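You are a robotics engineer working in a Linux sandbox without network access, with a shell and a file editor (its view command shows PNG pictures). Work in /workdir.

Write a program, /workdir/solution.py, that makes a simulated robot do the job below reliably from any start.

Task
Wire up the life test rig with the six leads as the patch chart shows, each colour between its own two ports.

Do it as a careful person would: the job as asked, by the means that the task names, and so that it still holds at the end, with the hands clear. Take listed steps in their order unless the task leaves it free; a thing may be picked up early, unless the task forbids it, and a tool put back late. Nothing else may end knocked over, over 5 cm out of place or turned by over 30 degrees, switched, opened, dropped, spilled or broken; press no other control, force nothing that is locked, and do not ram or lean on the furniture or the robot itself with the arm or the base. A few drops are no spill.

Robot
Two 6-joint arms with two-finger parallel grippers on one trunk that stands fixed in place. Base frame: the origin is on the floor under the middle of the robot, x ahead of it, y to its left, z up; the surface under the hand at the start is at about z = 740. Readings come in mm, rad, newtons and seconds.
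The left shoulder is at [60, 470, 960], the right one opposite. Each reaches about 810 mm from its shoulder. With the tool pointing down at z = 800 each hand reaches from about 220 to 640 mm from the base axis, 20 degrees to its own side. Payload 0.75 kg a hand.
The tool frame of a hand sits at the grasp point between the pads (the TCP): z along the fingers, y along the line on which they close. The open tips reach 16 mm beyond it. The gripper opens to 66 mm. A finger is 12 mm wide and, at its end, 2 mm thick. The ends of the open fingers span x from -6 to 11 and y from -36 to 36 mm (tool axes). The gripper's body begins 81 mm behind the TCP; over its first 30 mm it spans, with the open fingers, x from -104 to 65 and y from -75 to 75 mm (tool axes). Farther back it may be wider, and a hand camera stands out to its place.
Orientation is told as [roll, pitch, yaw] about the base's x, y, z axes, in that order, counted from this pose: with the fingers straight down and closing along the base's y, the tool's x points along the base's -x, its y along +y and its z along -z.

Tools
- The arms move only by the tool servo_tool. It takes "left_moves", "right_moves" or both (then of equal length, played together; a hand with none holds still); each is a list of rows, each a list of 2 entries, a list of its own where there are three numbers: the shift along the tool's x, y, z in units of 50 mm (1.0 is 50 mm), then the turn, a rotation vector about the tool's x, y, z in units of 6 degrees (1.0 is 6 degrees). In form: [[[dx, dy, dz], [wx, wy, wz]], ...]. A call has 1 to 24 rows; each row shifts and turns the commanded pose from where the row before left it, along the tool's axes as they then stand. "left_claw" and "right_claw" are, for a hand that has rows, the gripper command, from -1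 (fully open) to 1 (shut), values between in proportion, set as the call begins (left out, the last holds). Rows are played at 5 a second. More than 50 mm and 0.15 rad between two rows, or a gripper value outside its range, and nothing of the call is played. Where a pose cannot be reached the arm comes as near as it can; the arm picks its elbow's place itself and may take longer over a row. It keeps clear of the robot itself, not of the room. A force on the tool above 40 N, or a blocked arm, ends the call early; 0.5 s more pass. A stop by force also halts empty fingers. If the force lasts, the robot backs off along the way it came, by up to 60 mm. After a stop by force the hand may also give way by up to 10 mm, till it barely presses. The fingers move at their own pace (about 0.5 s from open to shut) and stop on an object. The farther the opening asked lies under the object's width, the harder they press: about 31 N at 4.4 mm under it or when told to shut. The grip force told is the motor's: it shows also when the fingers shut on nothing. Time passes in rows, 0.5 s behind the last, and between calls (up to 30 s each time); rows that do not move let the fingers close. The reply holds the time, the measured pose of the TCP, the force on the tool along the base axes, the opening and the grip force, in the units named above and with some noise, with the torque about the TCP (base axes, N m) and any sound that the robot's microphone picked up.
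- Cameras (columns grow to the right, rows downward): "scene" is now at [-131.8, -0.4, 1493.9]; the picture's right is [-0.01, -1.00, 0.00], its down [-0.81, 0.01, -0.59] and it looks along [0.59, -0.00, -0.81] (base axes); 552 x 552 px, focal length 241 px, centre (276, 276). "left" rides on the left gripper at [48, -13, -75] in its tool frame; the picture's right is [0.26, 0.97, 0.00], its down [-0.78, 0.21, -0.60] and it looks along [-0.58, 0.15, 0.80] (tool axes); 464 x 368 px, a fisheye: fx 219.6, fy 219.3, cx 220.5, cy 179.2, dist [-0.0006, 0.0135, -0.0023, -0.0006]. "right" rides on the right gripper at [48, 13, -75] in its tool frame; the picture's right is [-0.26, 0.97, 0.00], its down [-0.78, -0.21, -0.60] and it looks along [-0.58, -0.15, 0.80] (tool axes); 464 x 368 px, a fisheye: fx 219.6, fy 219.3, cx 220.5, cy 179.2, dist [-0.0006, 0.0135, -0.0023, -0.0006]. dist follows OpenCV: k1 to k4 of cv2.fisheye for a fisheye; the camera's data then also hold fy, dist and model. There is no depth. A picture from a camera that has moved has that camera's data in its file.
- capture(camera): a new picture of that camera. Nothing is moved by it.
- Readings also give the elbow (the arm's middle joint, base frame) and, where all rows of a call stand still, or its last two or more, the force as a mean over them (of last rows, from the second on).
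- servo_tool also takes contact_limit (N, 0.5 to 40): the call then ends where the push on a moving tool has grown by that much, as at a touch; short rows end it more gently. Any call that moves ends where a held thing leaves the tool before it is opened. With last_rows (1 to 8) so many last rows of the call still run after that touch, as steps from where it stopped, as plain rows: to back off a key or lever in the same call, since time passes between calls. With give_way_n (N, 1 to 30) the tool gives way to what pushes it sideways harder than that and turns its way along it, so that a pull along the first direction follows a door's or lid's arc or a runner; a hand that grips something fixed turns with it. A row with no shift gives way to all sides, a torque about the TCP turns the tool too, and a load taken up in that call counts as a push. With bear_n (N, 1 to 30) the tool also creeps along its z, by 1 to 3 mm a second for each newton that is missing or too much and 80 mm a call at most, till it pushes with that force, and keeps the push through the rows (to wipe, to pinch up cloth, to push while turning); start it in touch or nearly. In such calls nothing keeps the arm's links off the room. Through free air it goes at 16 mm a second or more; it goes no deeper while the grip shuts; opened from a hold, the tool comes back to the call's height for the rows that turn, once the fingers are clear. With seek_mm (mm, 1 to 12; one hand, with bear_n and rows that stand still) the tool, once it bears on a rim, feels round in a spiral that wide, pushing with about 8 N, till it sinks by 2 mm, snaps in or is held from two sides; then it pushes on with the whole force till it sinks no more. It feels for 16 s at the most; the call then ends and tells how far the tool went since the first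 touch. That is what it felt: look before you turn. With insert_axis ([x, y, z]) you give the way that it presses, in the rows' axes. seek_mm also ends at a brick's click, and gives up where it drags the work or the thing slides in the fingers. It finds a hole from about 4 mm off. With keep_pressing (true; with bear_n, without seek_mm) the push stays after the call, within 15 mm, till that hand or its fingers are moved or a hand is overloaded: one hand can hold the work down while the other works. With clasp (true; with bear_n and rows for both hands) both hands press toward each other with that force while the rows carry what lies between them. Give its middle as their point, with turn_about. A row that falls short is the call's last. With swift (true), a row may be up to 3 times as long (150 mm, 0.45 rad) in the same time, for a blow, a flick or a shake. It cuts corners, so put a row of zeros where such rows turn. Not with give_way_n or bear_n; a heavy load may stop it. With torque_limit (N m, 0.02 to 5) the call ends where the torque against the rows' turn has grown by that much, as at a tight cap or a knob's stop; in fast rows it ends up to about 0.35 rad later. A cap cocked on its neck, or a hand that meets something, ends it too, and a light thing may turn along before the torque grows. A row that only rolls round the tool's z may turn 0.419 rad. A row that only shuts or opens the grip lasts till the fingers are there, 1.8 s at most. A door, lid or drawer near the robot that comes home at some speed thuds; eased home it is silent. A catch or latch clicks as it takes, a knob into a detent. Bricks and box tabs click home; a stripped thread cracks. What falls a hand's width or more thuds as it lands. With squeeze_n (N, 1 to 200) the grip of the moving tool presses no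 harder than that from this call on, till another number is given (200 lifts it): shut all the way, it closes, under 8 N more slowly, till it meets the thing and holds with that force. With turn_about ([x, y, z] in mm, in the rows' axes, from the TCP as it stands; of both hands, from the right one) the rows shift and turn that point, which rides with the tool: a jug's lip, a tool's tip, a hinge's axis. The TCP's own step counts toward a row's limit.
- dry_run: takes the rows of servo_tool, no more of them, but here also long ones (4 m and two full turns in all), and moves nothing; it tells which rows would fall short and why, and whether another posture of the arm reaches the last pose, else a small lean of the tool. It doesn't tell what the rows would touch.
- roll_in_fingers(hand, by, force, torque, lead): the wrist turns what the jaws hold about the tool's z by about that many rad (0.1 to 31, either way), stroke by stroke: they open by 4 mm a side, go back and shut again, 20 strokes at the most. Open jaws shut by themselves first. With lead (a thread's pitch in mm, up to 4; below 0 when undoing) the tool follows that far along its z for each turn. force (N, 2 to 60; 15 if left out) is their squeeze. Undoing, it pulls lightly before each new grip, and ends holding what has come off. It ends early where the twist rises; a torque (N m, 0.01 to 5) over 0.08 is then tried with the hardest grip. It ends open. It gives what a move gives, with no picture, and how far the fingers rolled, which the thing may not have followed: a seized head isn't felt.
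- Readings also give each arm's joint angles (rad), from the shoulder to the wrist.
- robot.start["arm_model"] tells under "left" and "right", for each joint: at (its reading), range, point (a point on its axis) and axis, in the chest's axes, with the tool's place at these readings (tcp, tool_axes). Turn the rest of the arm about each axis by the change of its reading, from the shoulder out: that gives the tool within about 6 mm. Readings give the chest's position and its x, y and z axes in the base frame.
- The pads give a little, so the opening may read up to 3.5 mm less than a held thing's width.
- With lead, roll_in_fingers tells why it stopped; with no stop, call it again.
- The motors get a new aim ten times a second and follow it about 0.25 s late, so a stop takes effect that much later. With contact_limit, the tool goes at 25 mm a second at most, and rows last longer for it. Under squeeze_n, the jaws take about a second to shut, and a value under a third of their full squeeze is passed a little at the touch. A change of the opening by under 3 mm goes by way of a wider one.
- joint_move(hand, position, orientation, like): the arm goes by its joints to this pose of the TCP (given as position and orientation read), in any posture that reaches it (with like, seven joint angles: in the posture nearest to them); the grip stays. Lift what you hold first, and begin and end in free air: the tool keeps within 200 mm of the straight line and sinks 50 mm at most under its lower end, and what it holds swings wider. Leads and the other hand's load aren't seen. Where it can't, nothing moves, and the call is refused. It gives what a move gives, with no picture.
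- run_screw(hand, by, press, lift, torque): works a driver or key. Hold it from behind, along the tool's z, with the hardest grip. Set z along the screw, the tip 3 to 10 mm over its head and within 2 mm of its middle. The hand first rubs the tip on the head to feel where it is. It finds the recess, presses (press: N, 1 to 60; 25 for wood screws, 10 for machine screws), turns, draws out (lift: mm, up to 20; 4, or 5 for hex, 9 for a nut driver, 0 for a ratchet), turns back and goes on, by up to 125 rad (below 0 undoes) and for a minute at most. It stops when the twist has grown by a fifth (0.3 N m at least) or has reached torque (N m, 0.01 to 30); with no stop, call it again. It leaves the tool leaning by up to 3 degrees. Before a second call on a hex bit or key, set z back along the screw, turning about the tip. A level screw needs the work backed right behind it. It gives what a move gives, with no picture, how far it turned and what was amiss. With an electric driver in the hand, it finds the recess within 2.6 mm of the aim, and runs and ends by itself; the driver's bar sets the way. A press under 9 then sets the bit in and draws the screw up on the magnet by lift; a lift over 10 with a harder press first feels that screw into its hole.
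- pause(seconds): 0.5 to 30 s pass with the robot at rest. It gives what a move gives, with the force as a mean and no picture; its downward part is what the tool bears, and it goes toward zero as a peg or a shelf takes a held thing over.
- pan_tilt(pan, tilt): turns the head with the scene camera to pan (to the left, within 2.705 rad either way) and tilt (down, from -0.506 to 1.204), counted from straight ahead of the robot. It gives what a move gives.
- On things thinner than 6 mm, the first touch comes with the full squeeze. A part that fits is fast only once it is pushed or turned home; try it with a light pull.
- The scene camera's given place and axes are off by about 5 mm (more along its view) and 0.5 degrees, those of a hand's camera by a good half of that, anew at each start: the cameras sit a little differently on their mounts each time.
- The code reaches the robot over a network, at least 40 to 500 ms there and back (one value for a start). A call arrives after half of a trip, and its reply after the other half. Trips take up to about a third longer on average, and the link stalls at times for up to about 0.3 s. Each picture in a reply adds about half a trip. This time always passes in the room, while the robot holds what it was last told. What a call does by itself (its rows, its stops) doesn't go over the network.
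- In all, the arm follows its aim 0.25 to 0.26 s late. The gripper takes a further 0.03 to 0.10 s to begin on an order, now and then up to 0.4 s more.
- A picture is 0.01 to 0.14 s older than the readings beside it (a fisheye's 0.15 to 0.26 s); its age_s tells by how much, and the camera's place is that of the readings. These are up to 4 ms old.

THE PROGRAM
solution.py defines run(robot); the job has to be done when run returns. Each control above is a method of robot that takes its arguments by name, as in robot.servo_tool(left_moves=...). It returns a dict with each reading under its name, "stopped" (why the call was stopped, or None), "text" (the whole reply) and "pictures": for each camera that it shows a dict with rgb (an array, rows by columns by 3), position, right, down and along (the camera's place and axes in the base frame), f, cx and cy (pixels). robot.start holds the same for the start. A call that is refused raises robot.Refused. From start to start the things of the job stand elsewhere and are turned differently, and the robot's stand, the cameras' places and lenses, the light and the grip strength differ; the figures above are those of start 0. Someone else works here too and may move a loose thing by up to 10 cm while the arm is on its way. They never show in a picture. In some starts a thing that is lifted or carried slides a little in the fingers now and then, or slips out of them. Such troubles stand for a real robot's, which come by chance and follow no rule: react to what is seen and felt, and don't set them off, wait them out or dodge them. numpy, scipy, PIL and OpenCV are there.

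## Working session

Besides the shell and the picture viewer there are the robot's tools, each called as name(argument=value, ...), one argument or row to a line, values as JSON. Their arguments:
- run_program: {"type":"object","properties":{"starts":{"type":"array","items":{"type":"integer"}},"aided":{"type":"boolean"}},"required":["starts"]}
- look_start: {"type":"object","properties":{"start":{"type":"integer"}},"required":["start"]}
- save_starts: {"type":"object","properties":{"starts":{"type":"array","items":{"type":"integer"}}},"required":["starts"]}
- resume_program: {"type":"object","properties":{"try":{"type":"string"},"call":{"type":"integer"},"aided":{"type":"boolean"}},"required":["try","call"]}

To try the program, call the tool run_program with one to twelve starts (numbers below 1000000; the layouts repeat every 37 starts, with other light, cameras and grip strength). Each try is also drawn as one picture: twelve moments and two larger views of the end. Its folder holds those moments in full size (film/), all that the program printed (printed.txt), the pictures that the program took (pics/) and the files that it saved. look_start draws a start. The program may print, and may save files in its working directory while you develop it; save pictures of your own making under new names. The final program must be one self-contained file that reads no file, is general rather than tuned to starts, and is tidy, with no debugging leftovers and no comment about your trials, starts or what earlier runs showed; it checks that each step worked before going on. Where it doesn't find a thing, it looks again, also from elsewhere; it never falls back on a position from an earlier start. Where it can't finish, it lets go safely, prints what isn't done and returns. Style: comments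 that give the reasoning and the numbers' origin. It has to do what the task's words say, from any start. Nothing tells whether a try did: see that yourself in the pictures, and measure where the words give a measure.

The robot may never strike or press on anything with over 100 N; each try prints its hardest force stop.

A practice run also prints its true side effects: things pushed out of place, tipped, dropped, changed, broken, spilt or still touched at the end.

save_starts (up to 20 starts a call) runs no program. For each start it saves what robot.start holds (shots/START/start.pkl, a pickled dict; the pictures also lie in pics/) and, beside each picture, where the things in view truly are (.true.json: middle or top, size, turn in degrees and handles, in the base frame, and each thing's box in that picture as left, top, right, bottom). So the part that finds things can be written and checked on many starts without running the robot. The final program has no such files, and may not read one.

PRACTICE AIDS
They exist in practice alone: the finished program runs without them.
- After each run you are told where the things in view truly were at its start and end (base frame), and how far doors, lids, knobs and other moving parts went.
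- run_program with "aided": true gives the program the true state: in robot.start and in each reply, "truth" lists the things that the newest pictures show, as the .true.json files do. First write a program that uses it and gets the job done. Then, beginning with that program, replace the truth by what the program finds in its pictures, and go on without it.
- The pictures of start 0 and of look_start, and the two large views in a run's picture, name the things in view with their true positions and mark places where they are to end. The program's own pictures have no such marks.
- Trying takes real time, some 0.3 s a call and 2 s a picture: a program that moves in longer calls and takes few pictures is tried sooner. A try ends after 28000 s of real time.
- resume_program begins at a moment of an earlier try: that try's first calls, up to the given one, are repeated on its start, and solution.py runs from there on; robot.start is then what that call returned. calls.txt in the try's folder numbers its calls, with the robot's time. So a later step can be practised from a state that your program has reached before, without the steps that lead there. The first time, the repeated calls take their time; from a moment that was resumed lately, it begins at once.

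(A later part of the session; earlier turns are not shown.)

```bash
cd /workdir; cat src/i_cell.py src/j_insert.py
```

```text
# ---------------------------------------------------------------------------
# Moving about, and getting to know the bench.
# ---------------------------------------------------------------------------
CRUISE = TABLE + 165  # a hanging pin passes over the plugs that are in, and the far plug stays on the bench


class Cell:
    """The robot at its bench. One arm works at a time while the other is parked."""

    def __init__(self, link, boxes):
        self.link, self.bench = link, Bench(boxes)
        self.arms = [Arm(link, "left"), Arm(link, "right")]
        self.parked = set()
        self.head_shift = np.zeros(6)  # what the head camera's given pose is off by
        self.front = None  # x of the bench's front edge
        self.held = None  # the grasp in which a plug is held

    def park_pose(self, arm):
        # Above and beside the leads: out of the other arm's way and out of the head camera's view.
        return arm.joints_for(np.array([290.0, -500.0 * arm.sign, 1020.0]), tool_axes(0))[0]

    def park(self, arm):
        if arm not in self.parked:
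            self.travel(arm, self.park_pose(arm))
            self.parked.add(arm)

    def raised(self, arm, q):
        tcp, axes = arm.pose(q)
        if tcp[2] > CRUISE - 10:
            return q
        above = np.r_[tcp[:2], CRUISE]
        straight, reached = arm.joints_for(above, axes, spare=0)
        return straight if reached and norm(straight - q) < 0.9 else arm.bring(q, np.zeros(3), above)

    def routes(self, arm, goal, via):
        """Ways to a goal, the best first: straight if it is near, else up, across and down; by nearer
        and higher places if the chart or the stand is in the way."""
        (a, a_axes), (b, b_axes) = arm.pose(), arm.pose(goal)
        up, down = self.raised(arm, arm.q), self.raised(arm, goal)
        detours = [[np.r_[min(a[0], b[0]) - back, (a[1] + b[1]) / 2, CRUISE + 30]] for back in (0, 90)]
        if not via and norm((a - b)[:2]) < 90 and norm(goal - arm.q) < 1.2 and min(a[2], b[2]) < TABLE + 80:
            yield [goal]
        for places in [via] * bool(via) + [[]] + detours:
            between = [arm.bring(q, np.zeros(3), place) for q, place in zip(np.linspace(up, down, len(places) + 2)[1:], places)]
            route = [arm.q, up, *[q for q in between if np.all((q > LOWEST) & (q < HIGHEST))], down, goal]
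            yield [q for before, q in zip(route, route[1:]) if q is not before] or [goal]

    def travel(self, arm, goal, opening=None, via=()):
        for other in self.arms:
            if other is not arm:
                self.park(other)
        self.parked.discard(arm)
        width = int(max(arm.reading("opening"), opening or 0) / 4 + 1) * 4

        def room(way):
            return self.bench.clearance(arm, *map(np.array, zip(*map(arm.pose, way))), width).min()

        for _ in range(3):
            enough, best = min(25, room([arm.q, goal]) - 3), (-np.inf, None)
            for route in self.routes(arm, goal, list(via)):
                way = [q for a, b in zip([arm.q, *route], route) for q in arm.way(a, b, 45)]
                best = max(best, (room(way), route), key=lambda option: option[0])
                if best[0] >= enough:
                    break
            if best[0] < min(enough, 0):
                raise Trouble("no free way for the hand")
            stopped = arm.move(*best[1], step=32 if self.held else 44, opening=opening)
            if self.held and arm.reading("opening") < 8:
                raise Trouble("the plug slipped out of the fingers")
            if not stopped:
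                return
            note("travel stopped", stopped)
            via = ()
        raise Trouble(stopped)

    def vantage(self, arm, target, distance, pitches, turns):
        """Joint angles from which the hand camera sees a place past its own fingers; None if there are none."""
        camera, sight = np.array([48, 13 * arm.sign, -75]), unit(np.array([-0.2, 0, 1]))
        for pitch, turn in itertools.product(pitches, turns):
            axes = tool_axes(bearing(target - arm.shoulder) - arm.sign * rad(turn), rad(pitch))
            tcp = target - axes @ (camera + distance * sight)
            q, reached = arm.joints_for(tcp, axes)
            if reached and self.bench.clearance(arm, tcp, axes, 68) > 25:
                return q
        return None

    def overview(self):
        for arm in self.arms:
            self.park(arm)
        return View(self.link.capture("scene")).moved(self.head_shift)

    def prepare(self):
        bench = self.bench
        for arm in self.arms:
            arm.jump(self.park_pose(arm))
            self.parked.add(arm)
        self.link.call("pan_tilt", pan=0.0, tilt=0.94)
        self.link.call("pause", seconds=0.5)
        view = self.overview()
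        for box in bench.boxes:
            score, box.pose = spot_box(view, box)
            note(box.name, score, box.pose)
        front, *rear = sorted(bench.boxes, key=lambda box: box.pose[0])
        score, bench.chart = spot_chart(view, np.mean([box.pose for box in rear], axis=0))
        self.front = front_edge(view, front.pose[0] - 75)
        note("chart", score, bench.chart, "front", self.front)
        bench.rebuild()
        colours, ports = chart_evidence(view, bench.chart, bench.boxes)
        self.rows = [list(BARS)[k] for k in best_match(colours)[0]]
        for end, k in enumerate(best_match(ports)[0]):
            bench.sockets[k].colour = self.rows[end // 2]
        survey = Survey(bench.boxes, self.arms)
        for arm in self.arms:
            near, far = sorted(rear, key=lambda box: arm.sign * box.pose[1])
            middles = [box.to_base(np.zeros(3)) for box in (front, near, far)]
            for target, pitches, turns in ((middles[0], (10, 0, -10, -20, -30), (45, 30)), (middles[1], (-10, -20, -30), (-10, 0)),
                                           ((middles[1] + middles[2]) / 2, (-45, -55), (25, 35, 15)), (middles[0], (-45, -55), (-25, -35, 0, 25))):
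                q = self.vantage(arm, target, 200, pitches, turns)
                if q is not None:
                    self.travel(arm, q, opening=66)
                    tag("survey")
                    located = locate(arm.look(), bench.boxes, 8, 0.08)
                    note("survey", located and len(located[1]))
                    if located:
                        survey.add(arm, *located[:2])
                        survey.fit(5)
        survey.fit()
        self.head_shift[:2] = np.mean([box.pose for box in bench.boxes] - survey.first, axis=0)[:2]
        bench.chart[:2] += self.head_shift[:2]
        bench.rebuild()
        note("boxes", [box.pose for box in bench.boxes], "shift", self.head_shift[:2], [arm.error for arm in self.arms])
# ---------------------------------------------------------------------------
# Plugging in. A port takes the pin from about 1.5 mm off, and a joint that is
# asked for a small step sticks and then slips by more than that. So turn and
# elbow are set above the panel, and the shoulder alone brings the pin down.
# ---------------------------------------------------------------------------
SHOULDER = np.eye(6)[1]
ABOVE = 12.0  # height of the pin for looking and lining up; the arm's height scatters by 3 mm
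# How far the shoulder's aim lies above that of a descent, for it to stand and to rise.
STANDING, RISING = 0.018, 0.04


class Insertion:
    """The way of a held plug into a socket. `goal` is the socket's place as this arm's readings count."""

    def __init__(self, cell, arm, socket, grip):
        self.cell, self.arm, self.socket, self.grip, self.goal = cell, arm, socket, grip, socket.place
        self.posture = upright_posture(cell.bench, arm, socket)[0]
        self.lead = LEAD[1].copy()  # aim less reading: after a stroke, and for the shoulder after a descent
        self.deeper = 0.0  # how much farther from the camera than expected the pin has proved to be

    def tip(self, q=None):
        return self.arm.point(self.grip.tip, q)

    def depth(self):
        return (self.goal - self.tip())[2]

    def swung(self, q, height):
        """These joint angles with the shoulder turned so that the pin is this high above the panel."""
        tip = self.tip(q)
        return q + SHOULDER * (tip[2] - self.goal[2] - height) / norm((tip - self.arm.shoulder)[:2])

    def play(self, way):
        stopped = self.arm.play(way)
        if self.arm.reading("opening") < 8:
            raise Trouble("the plug slipped out of the fingers")
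        return stopped

    def approach(self, via=()):
        upright = self.arm.bring(self.posture, self.grip.tip, self.goal, self.grip.along, -UP, (1, 1, 1, 0.3, 1, 1))
        self.cell.travel(self.arm, self.swung(upright, ABOVE + 3), via=via)
        self.lead[1] = np.clip(self.arm.lead[1, 1], -0.016, 0.0)
        self.sight((8, 2))

    def sight(self, slack):
        """Look at plug and panel in one picture, so that the arm's own errors drop out."""
        tag(self.socket.colour, self.grip)
        self.view = view = self.arm.look()
        located = locate(view, self.cell.bench.boxes, 2, 0.015, self.socket.box)
        self.grip, contrast = measure_grip(view, *self.arm.pose(), self.grip, slack)
        if located and sum(match[0] is self.socket.box for match in located[1]) >= 2:
            self.goal = view.position + view.axes @ located[0].axes.T @ (self.socket.place - located[0].position)
        note("sight", located and len(located[1]), "goal", self.goal - self.socket.place, "tip", self.grip.tip, contrast, "off", self.off(self.tip()))

    def off(self, p):  # DEV
        return (p - self.goal) @ rot_z(bearing(self.arm.pose()[1][:, 2]))  # DEV

    def line_up(self, target, tolerance=0.7):
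        """Set turn and elbow so that the shoulder will swing the pin on to a place on the panel.

        A stroke that is run again ends within about 0.7 mm of the same place, so it is repeated
        with its end corrected by a part of what it missed.
        """
        arm, back = self.arm, np.array([-0.014, 0, -0.026, 0, 0, 0])
        for k in range(6):
            miss = self.tip(self.swung(arm.q, 0)) - target
            note("  miss", self.off(miss + self.goal)[:2], -self.depth())
            if norm(miss[:2]) < tolerance + 0.15 * k and self.depth() < -3:
                return
            want = self.swung(arm.bring(arm.q, self.grip.tip, target), ABOVE - 2)
            if k:
                self.lead[[0, 2]] += 0.65 * (want - arm.q)[[0, 2]]
            aim = np.r_[(want + self.lead)[:3] - STANDING * SHOULDER[:3], arm.aim[3:]]
            first = aim + SHOULDER * np.interp(want[1] - arm.q[1], (-0.006, -0.003, 0.008, 0.012), (STANDING - RISING, 0, 0, STANDING))
            if self.play([first + back] * 2 + [aim + back * t for t in (0.55, 0.3, 0.1, 0)]):
                raise Trouble("the hand met something")

    def lower(self, force):
        """Bring the pin down by the shoulder alone, till it presses with about this force."""
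        arm = self.arm
        aim = arm.aim.copy()
        aim[1] = arm.pushing(self.swung(arm.q, 0), self.grip.tip, -force * UP)[1] + self.lead[1]
        rest = arm.aim - arm.q
        self.play([arm.aim + (aim - arm.aim) * t for t in (0.45, 0.65, 0.8, 0.9, 1)])
        rest[1] = self.lead[1]
        note("  entry", self.off(self.tip()))
        return rest

    def push(self, rest):
        """Push, harder step by step, till the plug snaps in. Gives whether it did.

        A plug pivots in the fingers, and jams in the port once it leans. So the hand is kept over the
        port, and where the plug still sticks, it is rocked to and fro under the push.
        """
        arm, snaps = self.arm, self.cell.link.snaps
        forward = unit(arm.pose()[1][:, 2] * [1, 1, 0])
        entry = (self.tip() - self.goal) @ forward
        # A pin that proved nearer or farther than expected has most likely pivoted; the body has not moved.
        upright, trim = 0.4 * entry + 0.7 * self.deeper, 0.0
        force, rocks, rock = 6.0, [9, -9, 13, -13, 16, -16], 0
        for _ in range(14):
            before, tip = self.depth(), self.tip()
            miss = np.interp(before, (2, 6), (entry, upright)) - (tip - self.goal) @ forward
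            trim = np.clip(trim + 0.6 * miss, -2.5, 2.5) if before > 2 and not rock else 0.0
            place = tip - 3 * UP + (0 if rock else miss + trim) * forward
            aim = arm.pushing(arm.bring(arm.q, self.grip.tip, place, self.grip.along, -UP, np.ones(6)), self.grip.tip, rock * forward - force * UP)
            aim += rest - [0, 0, 0.004, 0, 0, 0]
            snapped = self.cell.link.snaps > snaps
            stopped = self.play(list(np.linspace(arm.aim, aim, 6 if rock else 3)[1:]))
            note("  push", force, rock, self.off(self.tip()), stopped or "")
            if snapped or stopped or self.depth() < 2:
                break
            if self.cell.link.snaps > snaps:
                force, rock = max(force + 2, 11), 0
            elif force < 12:
                force += 3
            elif self.depth() < before + 0.8:
                if not rocks:
                    break
                rock = rocks.pop(0)
        return self.cell.link.snaps > snaps

    def pull(self):
        """Draw the pin straight out."""
        arm = self.arm
        self.play([arm.rest()] * 2)
        for _ in range(3):
            if self.depth() > -4:
                arm.move(arm.bring(arm.q, self.grip.tip, np.r_[self.goal[:2], self.goal[2] + ABOVE], self.grip.along, -UP, np.ones(6)), step=6)
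                note("  pull", self.off(self.tip()))
        self.play([arm.aim])
        if self.depth() > -4:
            raise Trouble("the plug does not come out")

    def sweep(self):
        """Wipe cables off the port with the pin: to either side, then away from the arm. Each stroke
        passes 5 mm beside the hole, and ends where the plug's body clears what it has pushed."""
        arm, outward = self.arm, unit((self.goal - self.arm.shoulder) * [1, 1, 0])
        for turn in (np.pi / 2, -np.pi / 2, 0):
            way, beside = rot_z(turn) @ outward, -5 * (outward if turn else np.cross(UP, outward))
            self.line_up(self.goal + beside - 6 * way, 1.5)
            self.lower(2)
            if self.depth() < 2:
                stroke = [arm.bring(arm.q, self.grip.tip, self.tip() + length * way) for length in range(4, 27, 4)]
                self.play([arm.aim + q - arm.q for q in stroke if self.cell.bench.clearance(arm, *arm.pose(q), 12) > 0] or [arm.aim])
                note("  swept", self.off(self.tip()))
            arm.move(self.swung(arm.q, ABOVE))

    def learn_depth(self):
        """A picture cannot tell how far from the camera the pin is; a pin that stands on the panel can."""
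        tcp, axes = self.arm.pose()
        ray = unit(self.tip() - self.view.position)
        change = self.depth() / ray[2]
        note("  touch says", change)
        if abs(self.deeper + change) < 8:
            # The first millimetre is as likely the rim's slope or the outline's error.
            change -= 0.6 * np.clip(change, -1, 1)
            self.deeper += change
            self.grip = Grip(self.grip.tip + change * ray @ axes, self.grip.along)

    def standing(self):
        """How far the plug's body stands above the panel, given that its pin is in the port."""
        ray = self.tip() - self.view.position
        return PIN + self.view.position[2] + ray[2] * norm((self.goal - self.view.position)[:2]) / norm(ray[:2]) - self.goal[2]

    def run(self):
        arm, sweeps = self.arm, 0
        outward = unit((self.goal - arm.shoulder) * [1, 1, 0])
        for attempt, shift in enumerate((0, 0, 1.2, -1.2, 0, 0, 2, -2, 0, 0)):
            self.line_up(self.goal + shift * outward)
            snapped = self.push(self.lower(3))
            depth = self.depth()
            if snapped:
                self.play([arm.rest()])
            self.sight((3, 1))
            note("PECK", attempt, snapped, depth, "standing", self.standing())
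            if snapped:
                return self.release()
            if depth < 2:
                self.learn_depth()
            else:
                self.pull()
                self.sight((5, 1))
            if (depth > 7 or depth < -2.5 or attempt in (3, 7)) and sweeps < 3:
                sweeps += 1
                self.sweep()
                self.sight((5, 1))
        raise Trouble("the plug does not go in")

    def drawn_back(self, q):
        """The fingers come and go along themselves, so that they slide under the cable."""
        tcp, axes = self.arm.pose(q)
        return self.arm.bring(q, np.zeros(3), tcp - 40 * axes[:, 2] + 15 * UP)

    def release(self):
        arm = self.arm
        self.socket.filled, self.socket.hold = True, (arm, arm.q.copy(), self.grip)
        arm.play([arm.aim], opening=22)
        self.cell.held = None
        arm.move(self.drawn_back(arm.q), step=15)

    def undo(self):
        """Take hold of the seated plug as it was let go, and pull it out."""
        arm, q, _ = self.socket.hold
        self.cell.travel(arm, self.drawn_back(q), opening=24)
        arm.move(q, step=10)
        arm.move(q)
        arm.play([arm.aim], opening=0)
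        if not 10 < arm.reading("opening") < 15:
            arm.play([arm.aim], opening=24)
            arm.move(self.drawn_back(q), step=15)
            raise Trouble("the seated plug was missed")
        self.socket.filled, self.cell.held = False, Grasp(arm)
        self.goal = self.tip() + PIN * UP
        self.pull()
```

```bash
cd /workdir; cat src/k_job.py; cat dev.py
```

```text
# ---------------------------------------------------------------------------
# The job: find a plug, lay it ready if no arm can take it to its port as it
# lies, and plug it in.
# ---------------------------------------------------------------------------
CABLE = 400.0
TRAIL = 330.0  # how far a dragged plug stays behind the carried one, seen from above
TETHER = 300.0  # how far from a seated plug its twin may be laid or carried


class Job:
    def __init__(self, cell):
        self.cell, self.bench, self.arms = cell, cell.bench, cell.arms
        self.ground = None  # the bench as the head camera last saw it
        self.shunned = []  # places at which a plug could not be taken or laid

    def sockets(self, colour, filled):
        return [s for s in self.bench.sockets if s.colour == colour and s.filled == filled]

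    def room(self, places):
        return np.min([box.distance(places) for box in self.bench.boxes], axis=0)

    def shunning(self, places):
        return sum(norm(places - place, axis=-1) < 25 for place in self.shunned)

    # ---- finding a plug ----

    def inspect(self, colour, place, arms):
        """The plugs of a colour round a place, as a hand sees them from close by, and that ground."""
        for pitch, arm in itertools.product((10, -5, -20, -35), arms):
            q = self.cell.vantage(arm, place, 215, (pitch,), (0, 30, -30))
            if q is not None:
                self.cell.travel(arm, q, opening=66)
                tag("inspect")
                ground = Ground(arm.look(), place, (75, 75), self.bench.solids + [Fingers(arm)])
                plugs = ground.plugs(colour)
                note("inspect", arm.side, place, [(p.place[:2], p.angle, p.score) for p in plugs])
                return [plug for plug in plugs if plug.score > 0.6], ground
        return [], None

    def search(self, colour, hint):
        """Give the plugs of a colour, one close look after another."""
        if hint:
            yield self.inspect(colour, *hint)
        self.ground = Ground(self.cell.overview(), (450, 30), (260, 600), self.bench.solids)
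        candidates, tried = self.ground.plugs(colour), []
        note("scene", colour, [(p.place[:2], p.angle, p.score) for p in candidates[:5]])
        for candidate in sorted(candidates, key=lambda plug: 0.15 * self.shunning(plug.place) - plug.score):
            near = all(norm(candidate.place - s.place) < CABLE for s in self.sockets(colour, True))
            if near and len(tried) < 4 and all(norm(candidate.place - place) > 50 for place in tried):
                tried.append(candidate.place)
                yield self.inspect(colour, candidate.place, sorted(self.arms, key=lambda arm: norm(arm.shoulder - candidate.place)))

    # ---- planning ----

    def snagging(self, start, end):
        """How much the boxes are in the way of a plug at `start` when its twin is carried to `end` (0 to 1)."""
        way = (end - start) * [1, 1, 0]
        dragged = start + unit(way) * np.linspace(0, max(norm(way) - TRAIL, 0), 12)[:, None]
        return np.clip((min(self.room(start), 45) - self.room(dragged).min()) / 35, 0, 1)

    def staging(self, plug, twins, givers, takers, socket):
        """Where to lay a plug so that an arm that reaches its socket can take it. Gives the cost, the
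        grasp for carrying it there, the plug as it is to lie and the arm that is to take it."""
        near, far = self.cell.front + 40, 540
        grid = level_grid(((near + far) / 2, 40), ((far - near) / 2, 440), TABLE + THICK / 2, 20.0)
        angles = np.arange(-np.pi, np.pi, np.pi / 12)
        places, turns = np.repeat(grid[:, :, None], len(angles), 2), np.broadcast_to(angles, (*grid.shape[:2], len(angles)))
        # When it is let go, the cable shifts a plug by some 10 mm and turns it by up to half a radian.
        chances = [ndimage.gaussian_filter(Grasp(arm).possible(self.bench, places.reshape(-1, 3), turns.ravel()).reshape(turns.shape) * 1.0,
                                           (0.6, 0.6, 1.5), mode=("nearest", "nearest", "wrap")) for arm in takers]
        tips = places + (BODY / 2 + PIN) * heading(turns)
        room = np.minimum(self.room(places), self.room(tips))
        free = (room > 18) & (tips[..., 0] > self.cell.front + 25)
        for anchor in self.sockets(plug.colour, True):
            free &= norm(places - anchor.place, axis=-1) < TETHER
        for twin in twins:
            free &= np.minimum(norm(places - twin.place, axis=-1), norm(tips - twin.place, axis=-1)) > 45
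        # The cable trails behind, so a plug lies best with its pin the way that it was carried.
        trailing = bearing(places - plug.place + 90 * heading(plug.angle))
        cost = (700 * (1 - np.max(chances, axis=0)) + 45 * wrap(turns - trailing) ** 2 + 2 * np.maximum(55 - room, 0)
                + 0.2 * norm(places - socket.place, axis=-1) + 0.3 * norm(places - plug.place, axis=-1)
                + 900 * self.ground.clutter(places, 20, plug.colour) + 300 * self.shunning(places))
        order = np.argsort(np.where(free, cost, np.inf), axis=None)[:min(2500, free.sum())]
        places, turns, cost, taker = places.reshape(-1, 3)[order], turns.ravel()[order], cost.ravel()[order], np.argmax(chances, axis=0).ravel()[order]
        best = (np.inf, None, None, None)
        for k, grasp in enumerate(givers):
            worth = np.flatnonzero(cost < best[0])
            fits = worth[grasp.possible(self.bench, places[worth], turns[worth], room=10)]
            if len(fits):
                # Spinning the wrist twists the cable.
                spin = np.abs(grasp.arm.joints_for(*grasp.pose(places[fits], turns[fits]))[0] - grasp.joints(plug, 0))[:, 5]
                total = cost[fits] + 6 * spin ** 2 + 3 * k
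                i = fits[total.argmin()]
                best = min(best, (total.min(), grasp, Plug(plug.colour, places[i], turns[i], 1.0), takers[taker[i]]), key=lambda option: option[0])
        return best

    def takers(self, socket):
        merits = {arm: upright_posture(self.bench, arm, socket)[1] for arm in self.arms}
        return sorted((arm for arm in self.arms if merits[arm] > -np.inf), key=lambda arm: -merits[arm])

    def givers(self, plug):
        """The grasps in which a plug can be lifted at all, the most upright first."""
        grasps = [Grasp(arm, turn, rad(tilt)) for tilt in (10, -10, 25, -25, 37, -37) for turn in (0, np.pi) for arm in self.arms]
        return ([grasp for grasp in grasps if grasp.possible(self.bench, [plug.place], [plug.angle])[0]]
                or [grasp for grasp in grasps if grasp.possible(self.bench, [plug.place], [plug.angle], SPARE / 3, 0)[0]])

    def plan(self, plugs, ground):
        """Choose a plug, a socket and a grasp. Gives them with the place to lay the plug first and the
        arm to take it from there, or with None to go straight on."""
        options = []
        for socket in self.sockets(plugs[0].colour, False) if plugs else ():
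            takers = self.takers(socket)
            for plug in plugs:
                twins = [other for other in plugs if other is not plug]
                beside = plug.place + corners((-12, -4, 4), (-13, -9, 0, 9, 13), (0,)) @ rot_z(plug.angle).T
                cost = 3 * (1 - plug.score) + 5 * ground.clutter(beside, 2, plug.colour).mean() + 0.8 * self.shunning(plug.place)
                cost += norm(socket.place - plug.place) / 300
                if not self.sockets(plug.colour, True):
                    cost += 3 * self.snagging((twins or [plug])[0].place, socket.place)
                direct = [arm for arm in takers if Grasp(arm).possible(self.bench, [plug.place], [plug.angle])[0]]
                options += [(cost + 0.2 * k, plug, socket, Grasp(arm), None) for k, arm in enumerate(direct)]
                options += [(cost + 1.5, plug, socket, None, (twins, takers))] * bool(takers and not direct)
        for _, plug, socket, grasp, needs in sorted(options, key=lambda option: option[0]):
            if grasp:
                return plug, socket, grasp, None, None
            cost, grasp, laid, taker = self.staging(plug, needs[0], self.givers(plug), needs[1], socket)
            note("staging", cost)
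            if grasp:
                return plug, socket, grasp, laid, taker
        return None

    # ---- taking, carrying and laying ----

    def touch_down(self, grasp, plug):
        """Lower the fingertips on to the bench, so that their height is certain, and stop pressing."""
        arm = grasp.arm
        stopped = arm.move(grasp.joints(plug, 20), step=15) or arm.move(grasp.joints(plug, 8), step=15)
        if not stopped and (arm.pose()[0] - grasp.pose(plug.place, plug.angle)[0])[2] < 14:
            arm.move(grasp.joints(plug, -6), step=5)
        arm.play([arm.rest()])
        miss = arm.pose()[0] - grasp.pose(plug.place, plug.angle)[0]
        note("touch", miss @ rot_z(plug.angle))
        # The bench's height is known to 3 mm, and another plug is 13 mm thick.
        if miss[2] > 7:
            arm.move(grasp.joints(plug, HOVER), step=15)
            raise Trouble("something lies under the fingers")

    def pick(self, grasp, plug):
        arm = grasp.arm
        self.shunned.append(plug.place)
        for _ in range(3):
            self.cell.travel(arm, grasp.joints(plug, HOVER), opening=JAWS)
            tag("hover")
            seen = Ground(arm.look(), plug.place, (22, 22), self.bench.solids + [Fingers(arm)]).plugs(plug.colour)
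            note("hover", [(((p.place - plug.place) @ rot_z(plug.angle))[:2], wrap(p.angle - plug.angle), p.score) for p in seen])
            if not seen:
                raise Trouble("the plug is gone")
            before, plug = plug, min(seen, key=lambda other: norm(other.place - plug.place))
            if not grasp.possible(self.bench, [plug.place], [plug.angle], 0, -3)[0]:
                raise Trouble("the plug lies otherwise than it seemed")
            if norm(plug.place - before.place) < 12 and abs(wrap(plug.angle - before.angle)) < 0.25:
                break
        self.touch_down(grasp, plug)
        arm.play([arm.aim], opening=0)
        # The pads give by 1 mm on a plug; a cable beside it adds 4 mm.
        if not 10 < arm.reading("opening") < 14:
            width = arm.reading("opening")
            arm.play([arm.aim], opening=JAWS)
            arm.move(grasp.joints(plug, HOVER), step=15)
            raise Trouble(f"the fingers closed to {width} mm, not on a plug")
        self.shunned.pop()
        self.cell.held = grasp
        grip = grasp.grip(plug, *arm.pose())
        if grasp.for_plugging:
            tag("grip", grip)
            first = grip  # DEV
            grip, contrast = measure_grip(arm.look(), *arm.pose(), grip, (6, 3.5))
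            note("grip", first.tip, grip.tip, grip.along, contrast)
        return grip

    def overhead(self, colour, end):
        """Places on an arch over the lead's seated plug. Carried along it, the cable is lifted clear
        and cannot catch on the other plugs."""
        start = self.cell.held.arm.pose()[0]
        arch = []
        for anchor in self.sockets(colour, True):
            for place in np.linspace(start, end, 6)[1:-1] * [1, 1, 0]:
                height = np.sqrt(max(TETHER ** 2 - norm((place - anchor.place)[:2]) ** 2, 0))
                arch.append(place + UP * max(anchor.place[2] + BODY + height, CRUISE))
        return arch if self.room(np.linspace(start, end, 20)).min() < 20 else []

    def lay(self, laid, via=None):
        grasp = self.cell.held
        self.shunned.append(laid.place)
        # Coming in along the pin draws the cable straight, so that it does not turn the plug afterwards.
        behind = Plug(laid.colour, laid.place - 45 * heading(laid.angle), laid.angle, 1.0)
        start = behind if grasp.possible(self.bench, [behind.place], [behind.angle], room=12)[0] else laid
        self.cell.travel(grasp.arm, grasp.joints(start, HOVER), via=via or self.overhead(laid.colour, laid.place))
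        self.touch_down(grasp, laid)
        grasp.arm.play([grasp.arm.aim], opening=JAWS)
        self.cell.held = None
        self.shunned.pop()
        grasp.arm.move(grasp.joints(laid, HOVER), step=15)

    def lay_anywhere(self, colour, shake=False):
        """Lay the held plug in the open. With `shake`, first lift the whole lead, so that its other
        plug comes out of wherever it is, and let that down in the open too."""
        grasp = self.cell.held
        tcp = grasp.arm.pose()[0]
        near, far = self.cell.front + 50, 500
        places = level_grid(((near + far) / 2, 40), ((far - near) / 2, 440), TABLE + THICK / 2, 20.0).reshape(-1, 3)
        cost = 3 * np.maximum(90 - self.room(places), 0) + 900 * self.ground.clutter(places, 25) + 300 * self.shunning(places)
        free = self.room(places) > 35
        for anchor in self.sockets(colour, True):
            free &= norm(places - anchor.place, axis=-1) < TETHER
        landing, via = tcp, None
        if shake:
            landing = places[np.argmin(cost + 3 * np.abs(norm((places - grasp.arm.shoulder)[:, :2], axis=1) - 330) + 2 * np.maximum(near + 80 - places[:, 0], 0))]
            free &= np.abs(norm(places - landing, axis=1) - 180) < 80
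            # Cable and plug hang 460 mm down.
            via = [np.r_[place[:2], TABLE + height] for place, height in ((tcp, 350), (tcp, 540), (landing, 540), (landing, 400))]
        angles = bearing(places - landing)
        for turn in (0, 0.8, -0.8, 1.6, -1.6):
            fits = free & grasp.possible(self.bench, places, angles + turn, room=10)
            if fits.any():
                k = np.argmin(np.where(fits, cost + 0.3 * norm(places - tcp, axis=1), np.inf))
                return self.lay(Plug(colour, places[k], angles[k] + turn, 1.0), via)
        raise Trouble("no room to lay the plug")

    def let_go(self, colour):
        """Free the hand after trouble."""
        for _ in range(2):
            if self.cell.held and self.cell.held.arm.reading("opening") > 8:
                try:
                    self.lay_anywhere(colour)
                except Trouble as trouble:
                    note("TROUBLE laying", trouble)
        if self.cell.held:
            arm, self.cell.held = self.cell.held.arm, None
            arm.play([arm.rest()], opening=JAWS)

    # ---- the whole ----

    def advance(self, colour, hint):
        """Plug in one plug of a lead, or lay it ready. Gives where to look next, if that is known."""
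        plan = next(filter(None, (self.plan(plugs, ground) for plugs, ground in self.search(colour, hint))), None)
        if not plan:
            raise Trouble("no plug to be had")
        plug, socket, grasp, laid, taker = plan
        note("plan", str(socket), grasp.arm.side, plug.place[:2], plug.angle, grasp.tilt, laid and (laid.place[:2], laid.angle, taker.side))
        grip = self.pick(grasp, plug)
        if laid:
            self.lay(laid)
            return laid.place, [taker, grasp.arm]
        insertion = Insertion(self.cell, grasp.arm, socket, grip)
        note("insert", insertion.posture)
        insertion.approach(self.overhead(colour, socket.place))
        insertion.run()
        return None

    def shake_out(self, colour):
        """Get at a plug that cannot be seen or taken by pulling its seated twin and lifting the lead by it."""
        for socket in self.sockets(colour, True):
            note("SHAKE", str(socket))
            Insertion(self.cell, socket.hold[0], socket, socket.hold[2]).undo()
            self.lay_anywhere(colour, shake=True)

    def wire(self, colour):
        hint, troubles = None, 0
        self.shunned = []
        for _ in range(12):
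            if not self.sockets(colour, False) or troubles > 4:
                return
            note("==", colour)
            try:
                if troubles == 3:
                    troubles += 1
                    self.shake_out(colour)
                hint = self.advance(colour, hint)
            except Trouble as trouble:
                note("TROUBLE", trouble)
                hint, troubles = None, troubles + 1
                self.let_go(colour)

    def work(self):
        for _ in range(2):
            for colour in reversed(self.cell.rows):
                self.wire(colour)
        self.cell.overview()
import sys,time,pickle,glob,os,traceback
INK_SCALE=4
for f in sorted(glob.glob('/workdir/src/*.py')):
    exec(compile(open(f).read(),f,'exec'))
np.set_printoptions(precision=2,suppress=True,linewidth=250)
PN={'sample':['EARTH','FEED','A','B','C'],'battery':['EARTH','POS','NEG'],'counter':['COM','1','2','3']}
def mk(f='/workdir/tpl4.pkl'):
    T=pickle.load(open(f,'rb')); B=[]
    for n,o in T.items():
        b=Box(n,[o['D'],o['W'],o['H']],o['pitch'],o['row'],PN[n],o['ink']); b.pose=o['pose'].copy(); B.append(b)
    return B
def fmt(a):
    if isinstance(a,np.ndarray): return '('+' '.join(('%.0f' if abs(x)>=50 else '%.1f' if abs(x)>=3 else '%.2f')%x for x in a.ravel())+')'
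    if isinstance(a,(list,tuple)): return '['+' '.join(map(fmt,a))+']'
    if isinstance(a,(float,np.floating)): return '%.2f'%a
    return str(a)
class Cap(BaseException): pass
L=None
def note(*a):
    if L is None: return
    if a[0]=='plan': L.now=a[1]
    if a[0]=='==': L.keep()
    L.say(*a)
def tag(t,grip=None):
    if L is not None: L.tag,L.grip=t,grip
class DevLink(Link):
    def __init__(s,robot,cap=1e9):
        super().__init__(robot); s.n=0; s.k=0; s.tag=''; s.grip=None; s.now=''; s.f=open('log.txt','w'); s.pf=open('pics.pkl','wb'); s.cell=None; s.cap=cap
    def say(s,*a): print(*map(fmt,a),file=s.f,flush=True)
    def keep(s):
        c=s.cell
        st=dict(arms=[(a.error,a.lead,a.aim,a.shoulder) for a in c.arms],boxes=[b.pose for b in c.bench.boxes],chart=c.bench.chart,rows=c.rows,
                sockets=[(x.colour,x.filled,x.hold and (x.hold[0].side,x.hold[1],x.hold[2].tip,x.hold[2].along)) for x in c.bench.sockets],shift=c.head_shift,front=c.front,parked=[a in c.parked for a in c.arms])
        pickle.dump(st,open(f'state{s.n}.pkl','wb'))
    def call(s,name,**k):
        if s.readings['clock']>s.cap: raise Cap()
        r=super().call(name,**k); s.n+=1
        if 'left_position' in r:
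            ex=[l[:110] for l in r['text'].split('\n') if l.startswith('heard')]
            for h in('left','right'):
                if h+'_moves' in k or k.get('hand')==h:
                    s.say(f"    #{s.n} [{r['clock']}] {h[0]} n={len(k.get(h+'_moves',[]))}",np.array(r[h+'_position']),'F',np.array(r[h+'_ft_force']).round(),'op',r[h+'_opening'],('STOP '+r['stopped'][:110]) if r['stopped'] else '',ex or '')
        if name=='capture':
            p=dict(r['pictures'][k['camera']]); p['tag']=s.tag; p['cam']=k['camera']; p['truth']=r.get('truth'); p['state']={a:b for a,b in s.readings.items() if a not in('pictures','truth','text','arm_model')}
            c=s.cell; p['extra']=None
            if c:
                p['boxes']=[b.pose.copy() for b in c.bench.boxes]; p['chart']=c.bench.chart; p['filled']=[x.filled for x in c.bench.sockets]; p['job']=s.now
                if k['camera']=='scene': v=View(p).moved(c.head_shift)
                else:
                    a=c.arms[k['camera']=='right']; v=a.view(p); p['pose']=a.pose()
                    if s.grip: p['extra']=(s.now.split()[0],*a.pose(),s.grip.tip,s.grip.along)
                p['view']=(v.position,v.axes)
            p['rgb']=cv2.imencode('.png',p['rgb'])[1]; pickle.dump(p,s.pf); s.pf.flush()
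            s.say(f'    #{s.n} pic',s.k,k['camera'],s.tag); s.k+=1; s.tag=''; s.grip=None
        return r
def restore(cell,state):
    st=pickle.load(open(state,'rb'))
    for a,x,p in zip(cell.arms,st['arms'],st['parked']):
        a.error,a.lead,a.aim,a.shoulder=x
        if p: cell.parked.add(a)
    for b,x in zip(cell.bench.boxes,st['boxes']): b.pose=x
    for b,x in zip(cell.bench.sockets,st['sockets']):
        b.colour,b.filled=x[:2]
        if len(x)>2 and x[2]: b.hold=(cell.arms[x[2][0]=='right'],x[2][1],Grip(*x[2][2:]))
    cell.bench.chart,cell.head_shift,cell.front,cell.rows=st['chart'],st['shift'],st['front'],st.get('rows',['red','green','black','yellow','blue','white']); cell.bench.rebuild()
def go(robot,cap=1e9,state=None,todo=None):
    global L
    L=link=DevLink(robot,cap); t=time.process_time()
    if 'arm_model' not in link.readings: link.readings=dict(link.readings,arm_model=pickle.load(open('/workdir/shots/0/start.pkl','rb'))['arm_model'])
    cell=link.cell=Cell(link,mk())
    try:
        if state: restore(cell,state)
        else: cell.prepare()
        (todo or Job.work)(Job(cell))
    except Cap: link.say('CAP')
    except BaseException: link.say('CRASH',traceback.format_exc())
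    n=sum(x.filled for x in cell.bench.sockets)
    link.say('END',n,'t',link.readings['clock'],'cpu',time.process_time()-t)
    print('filled',n)
```

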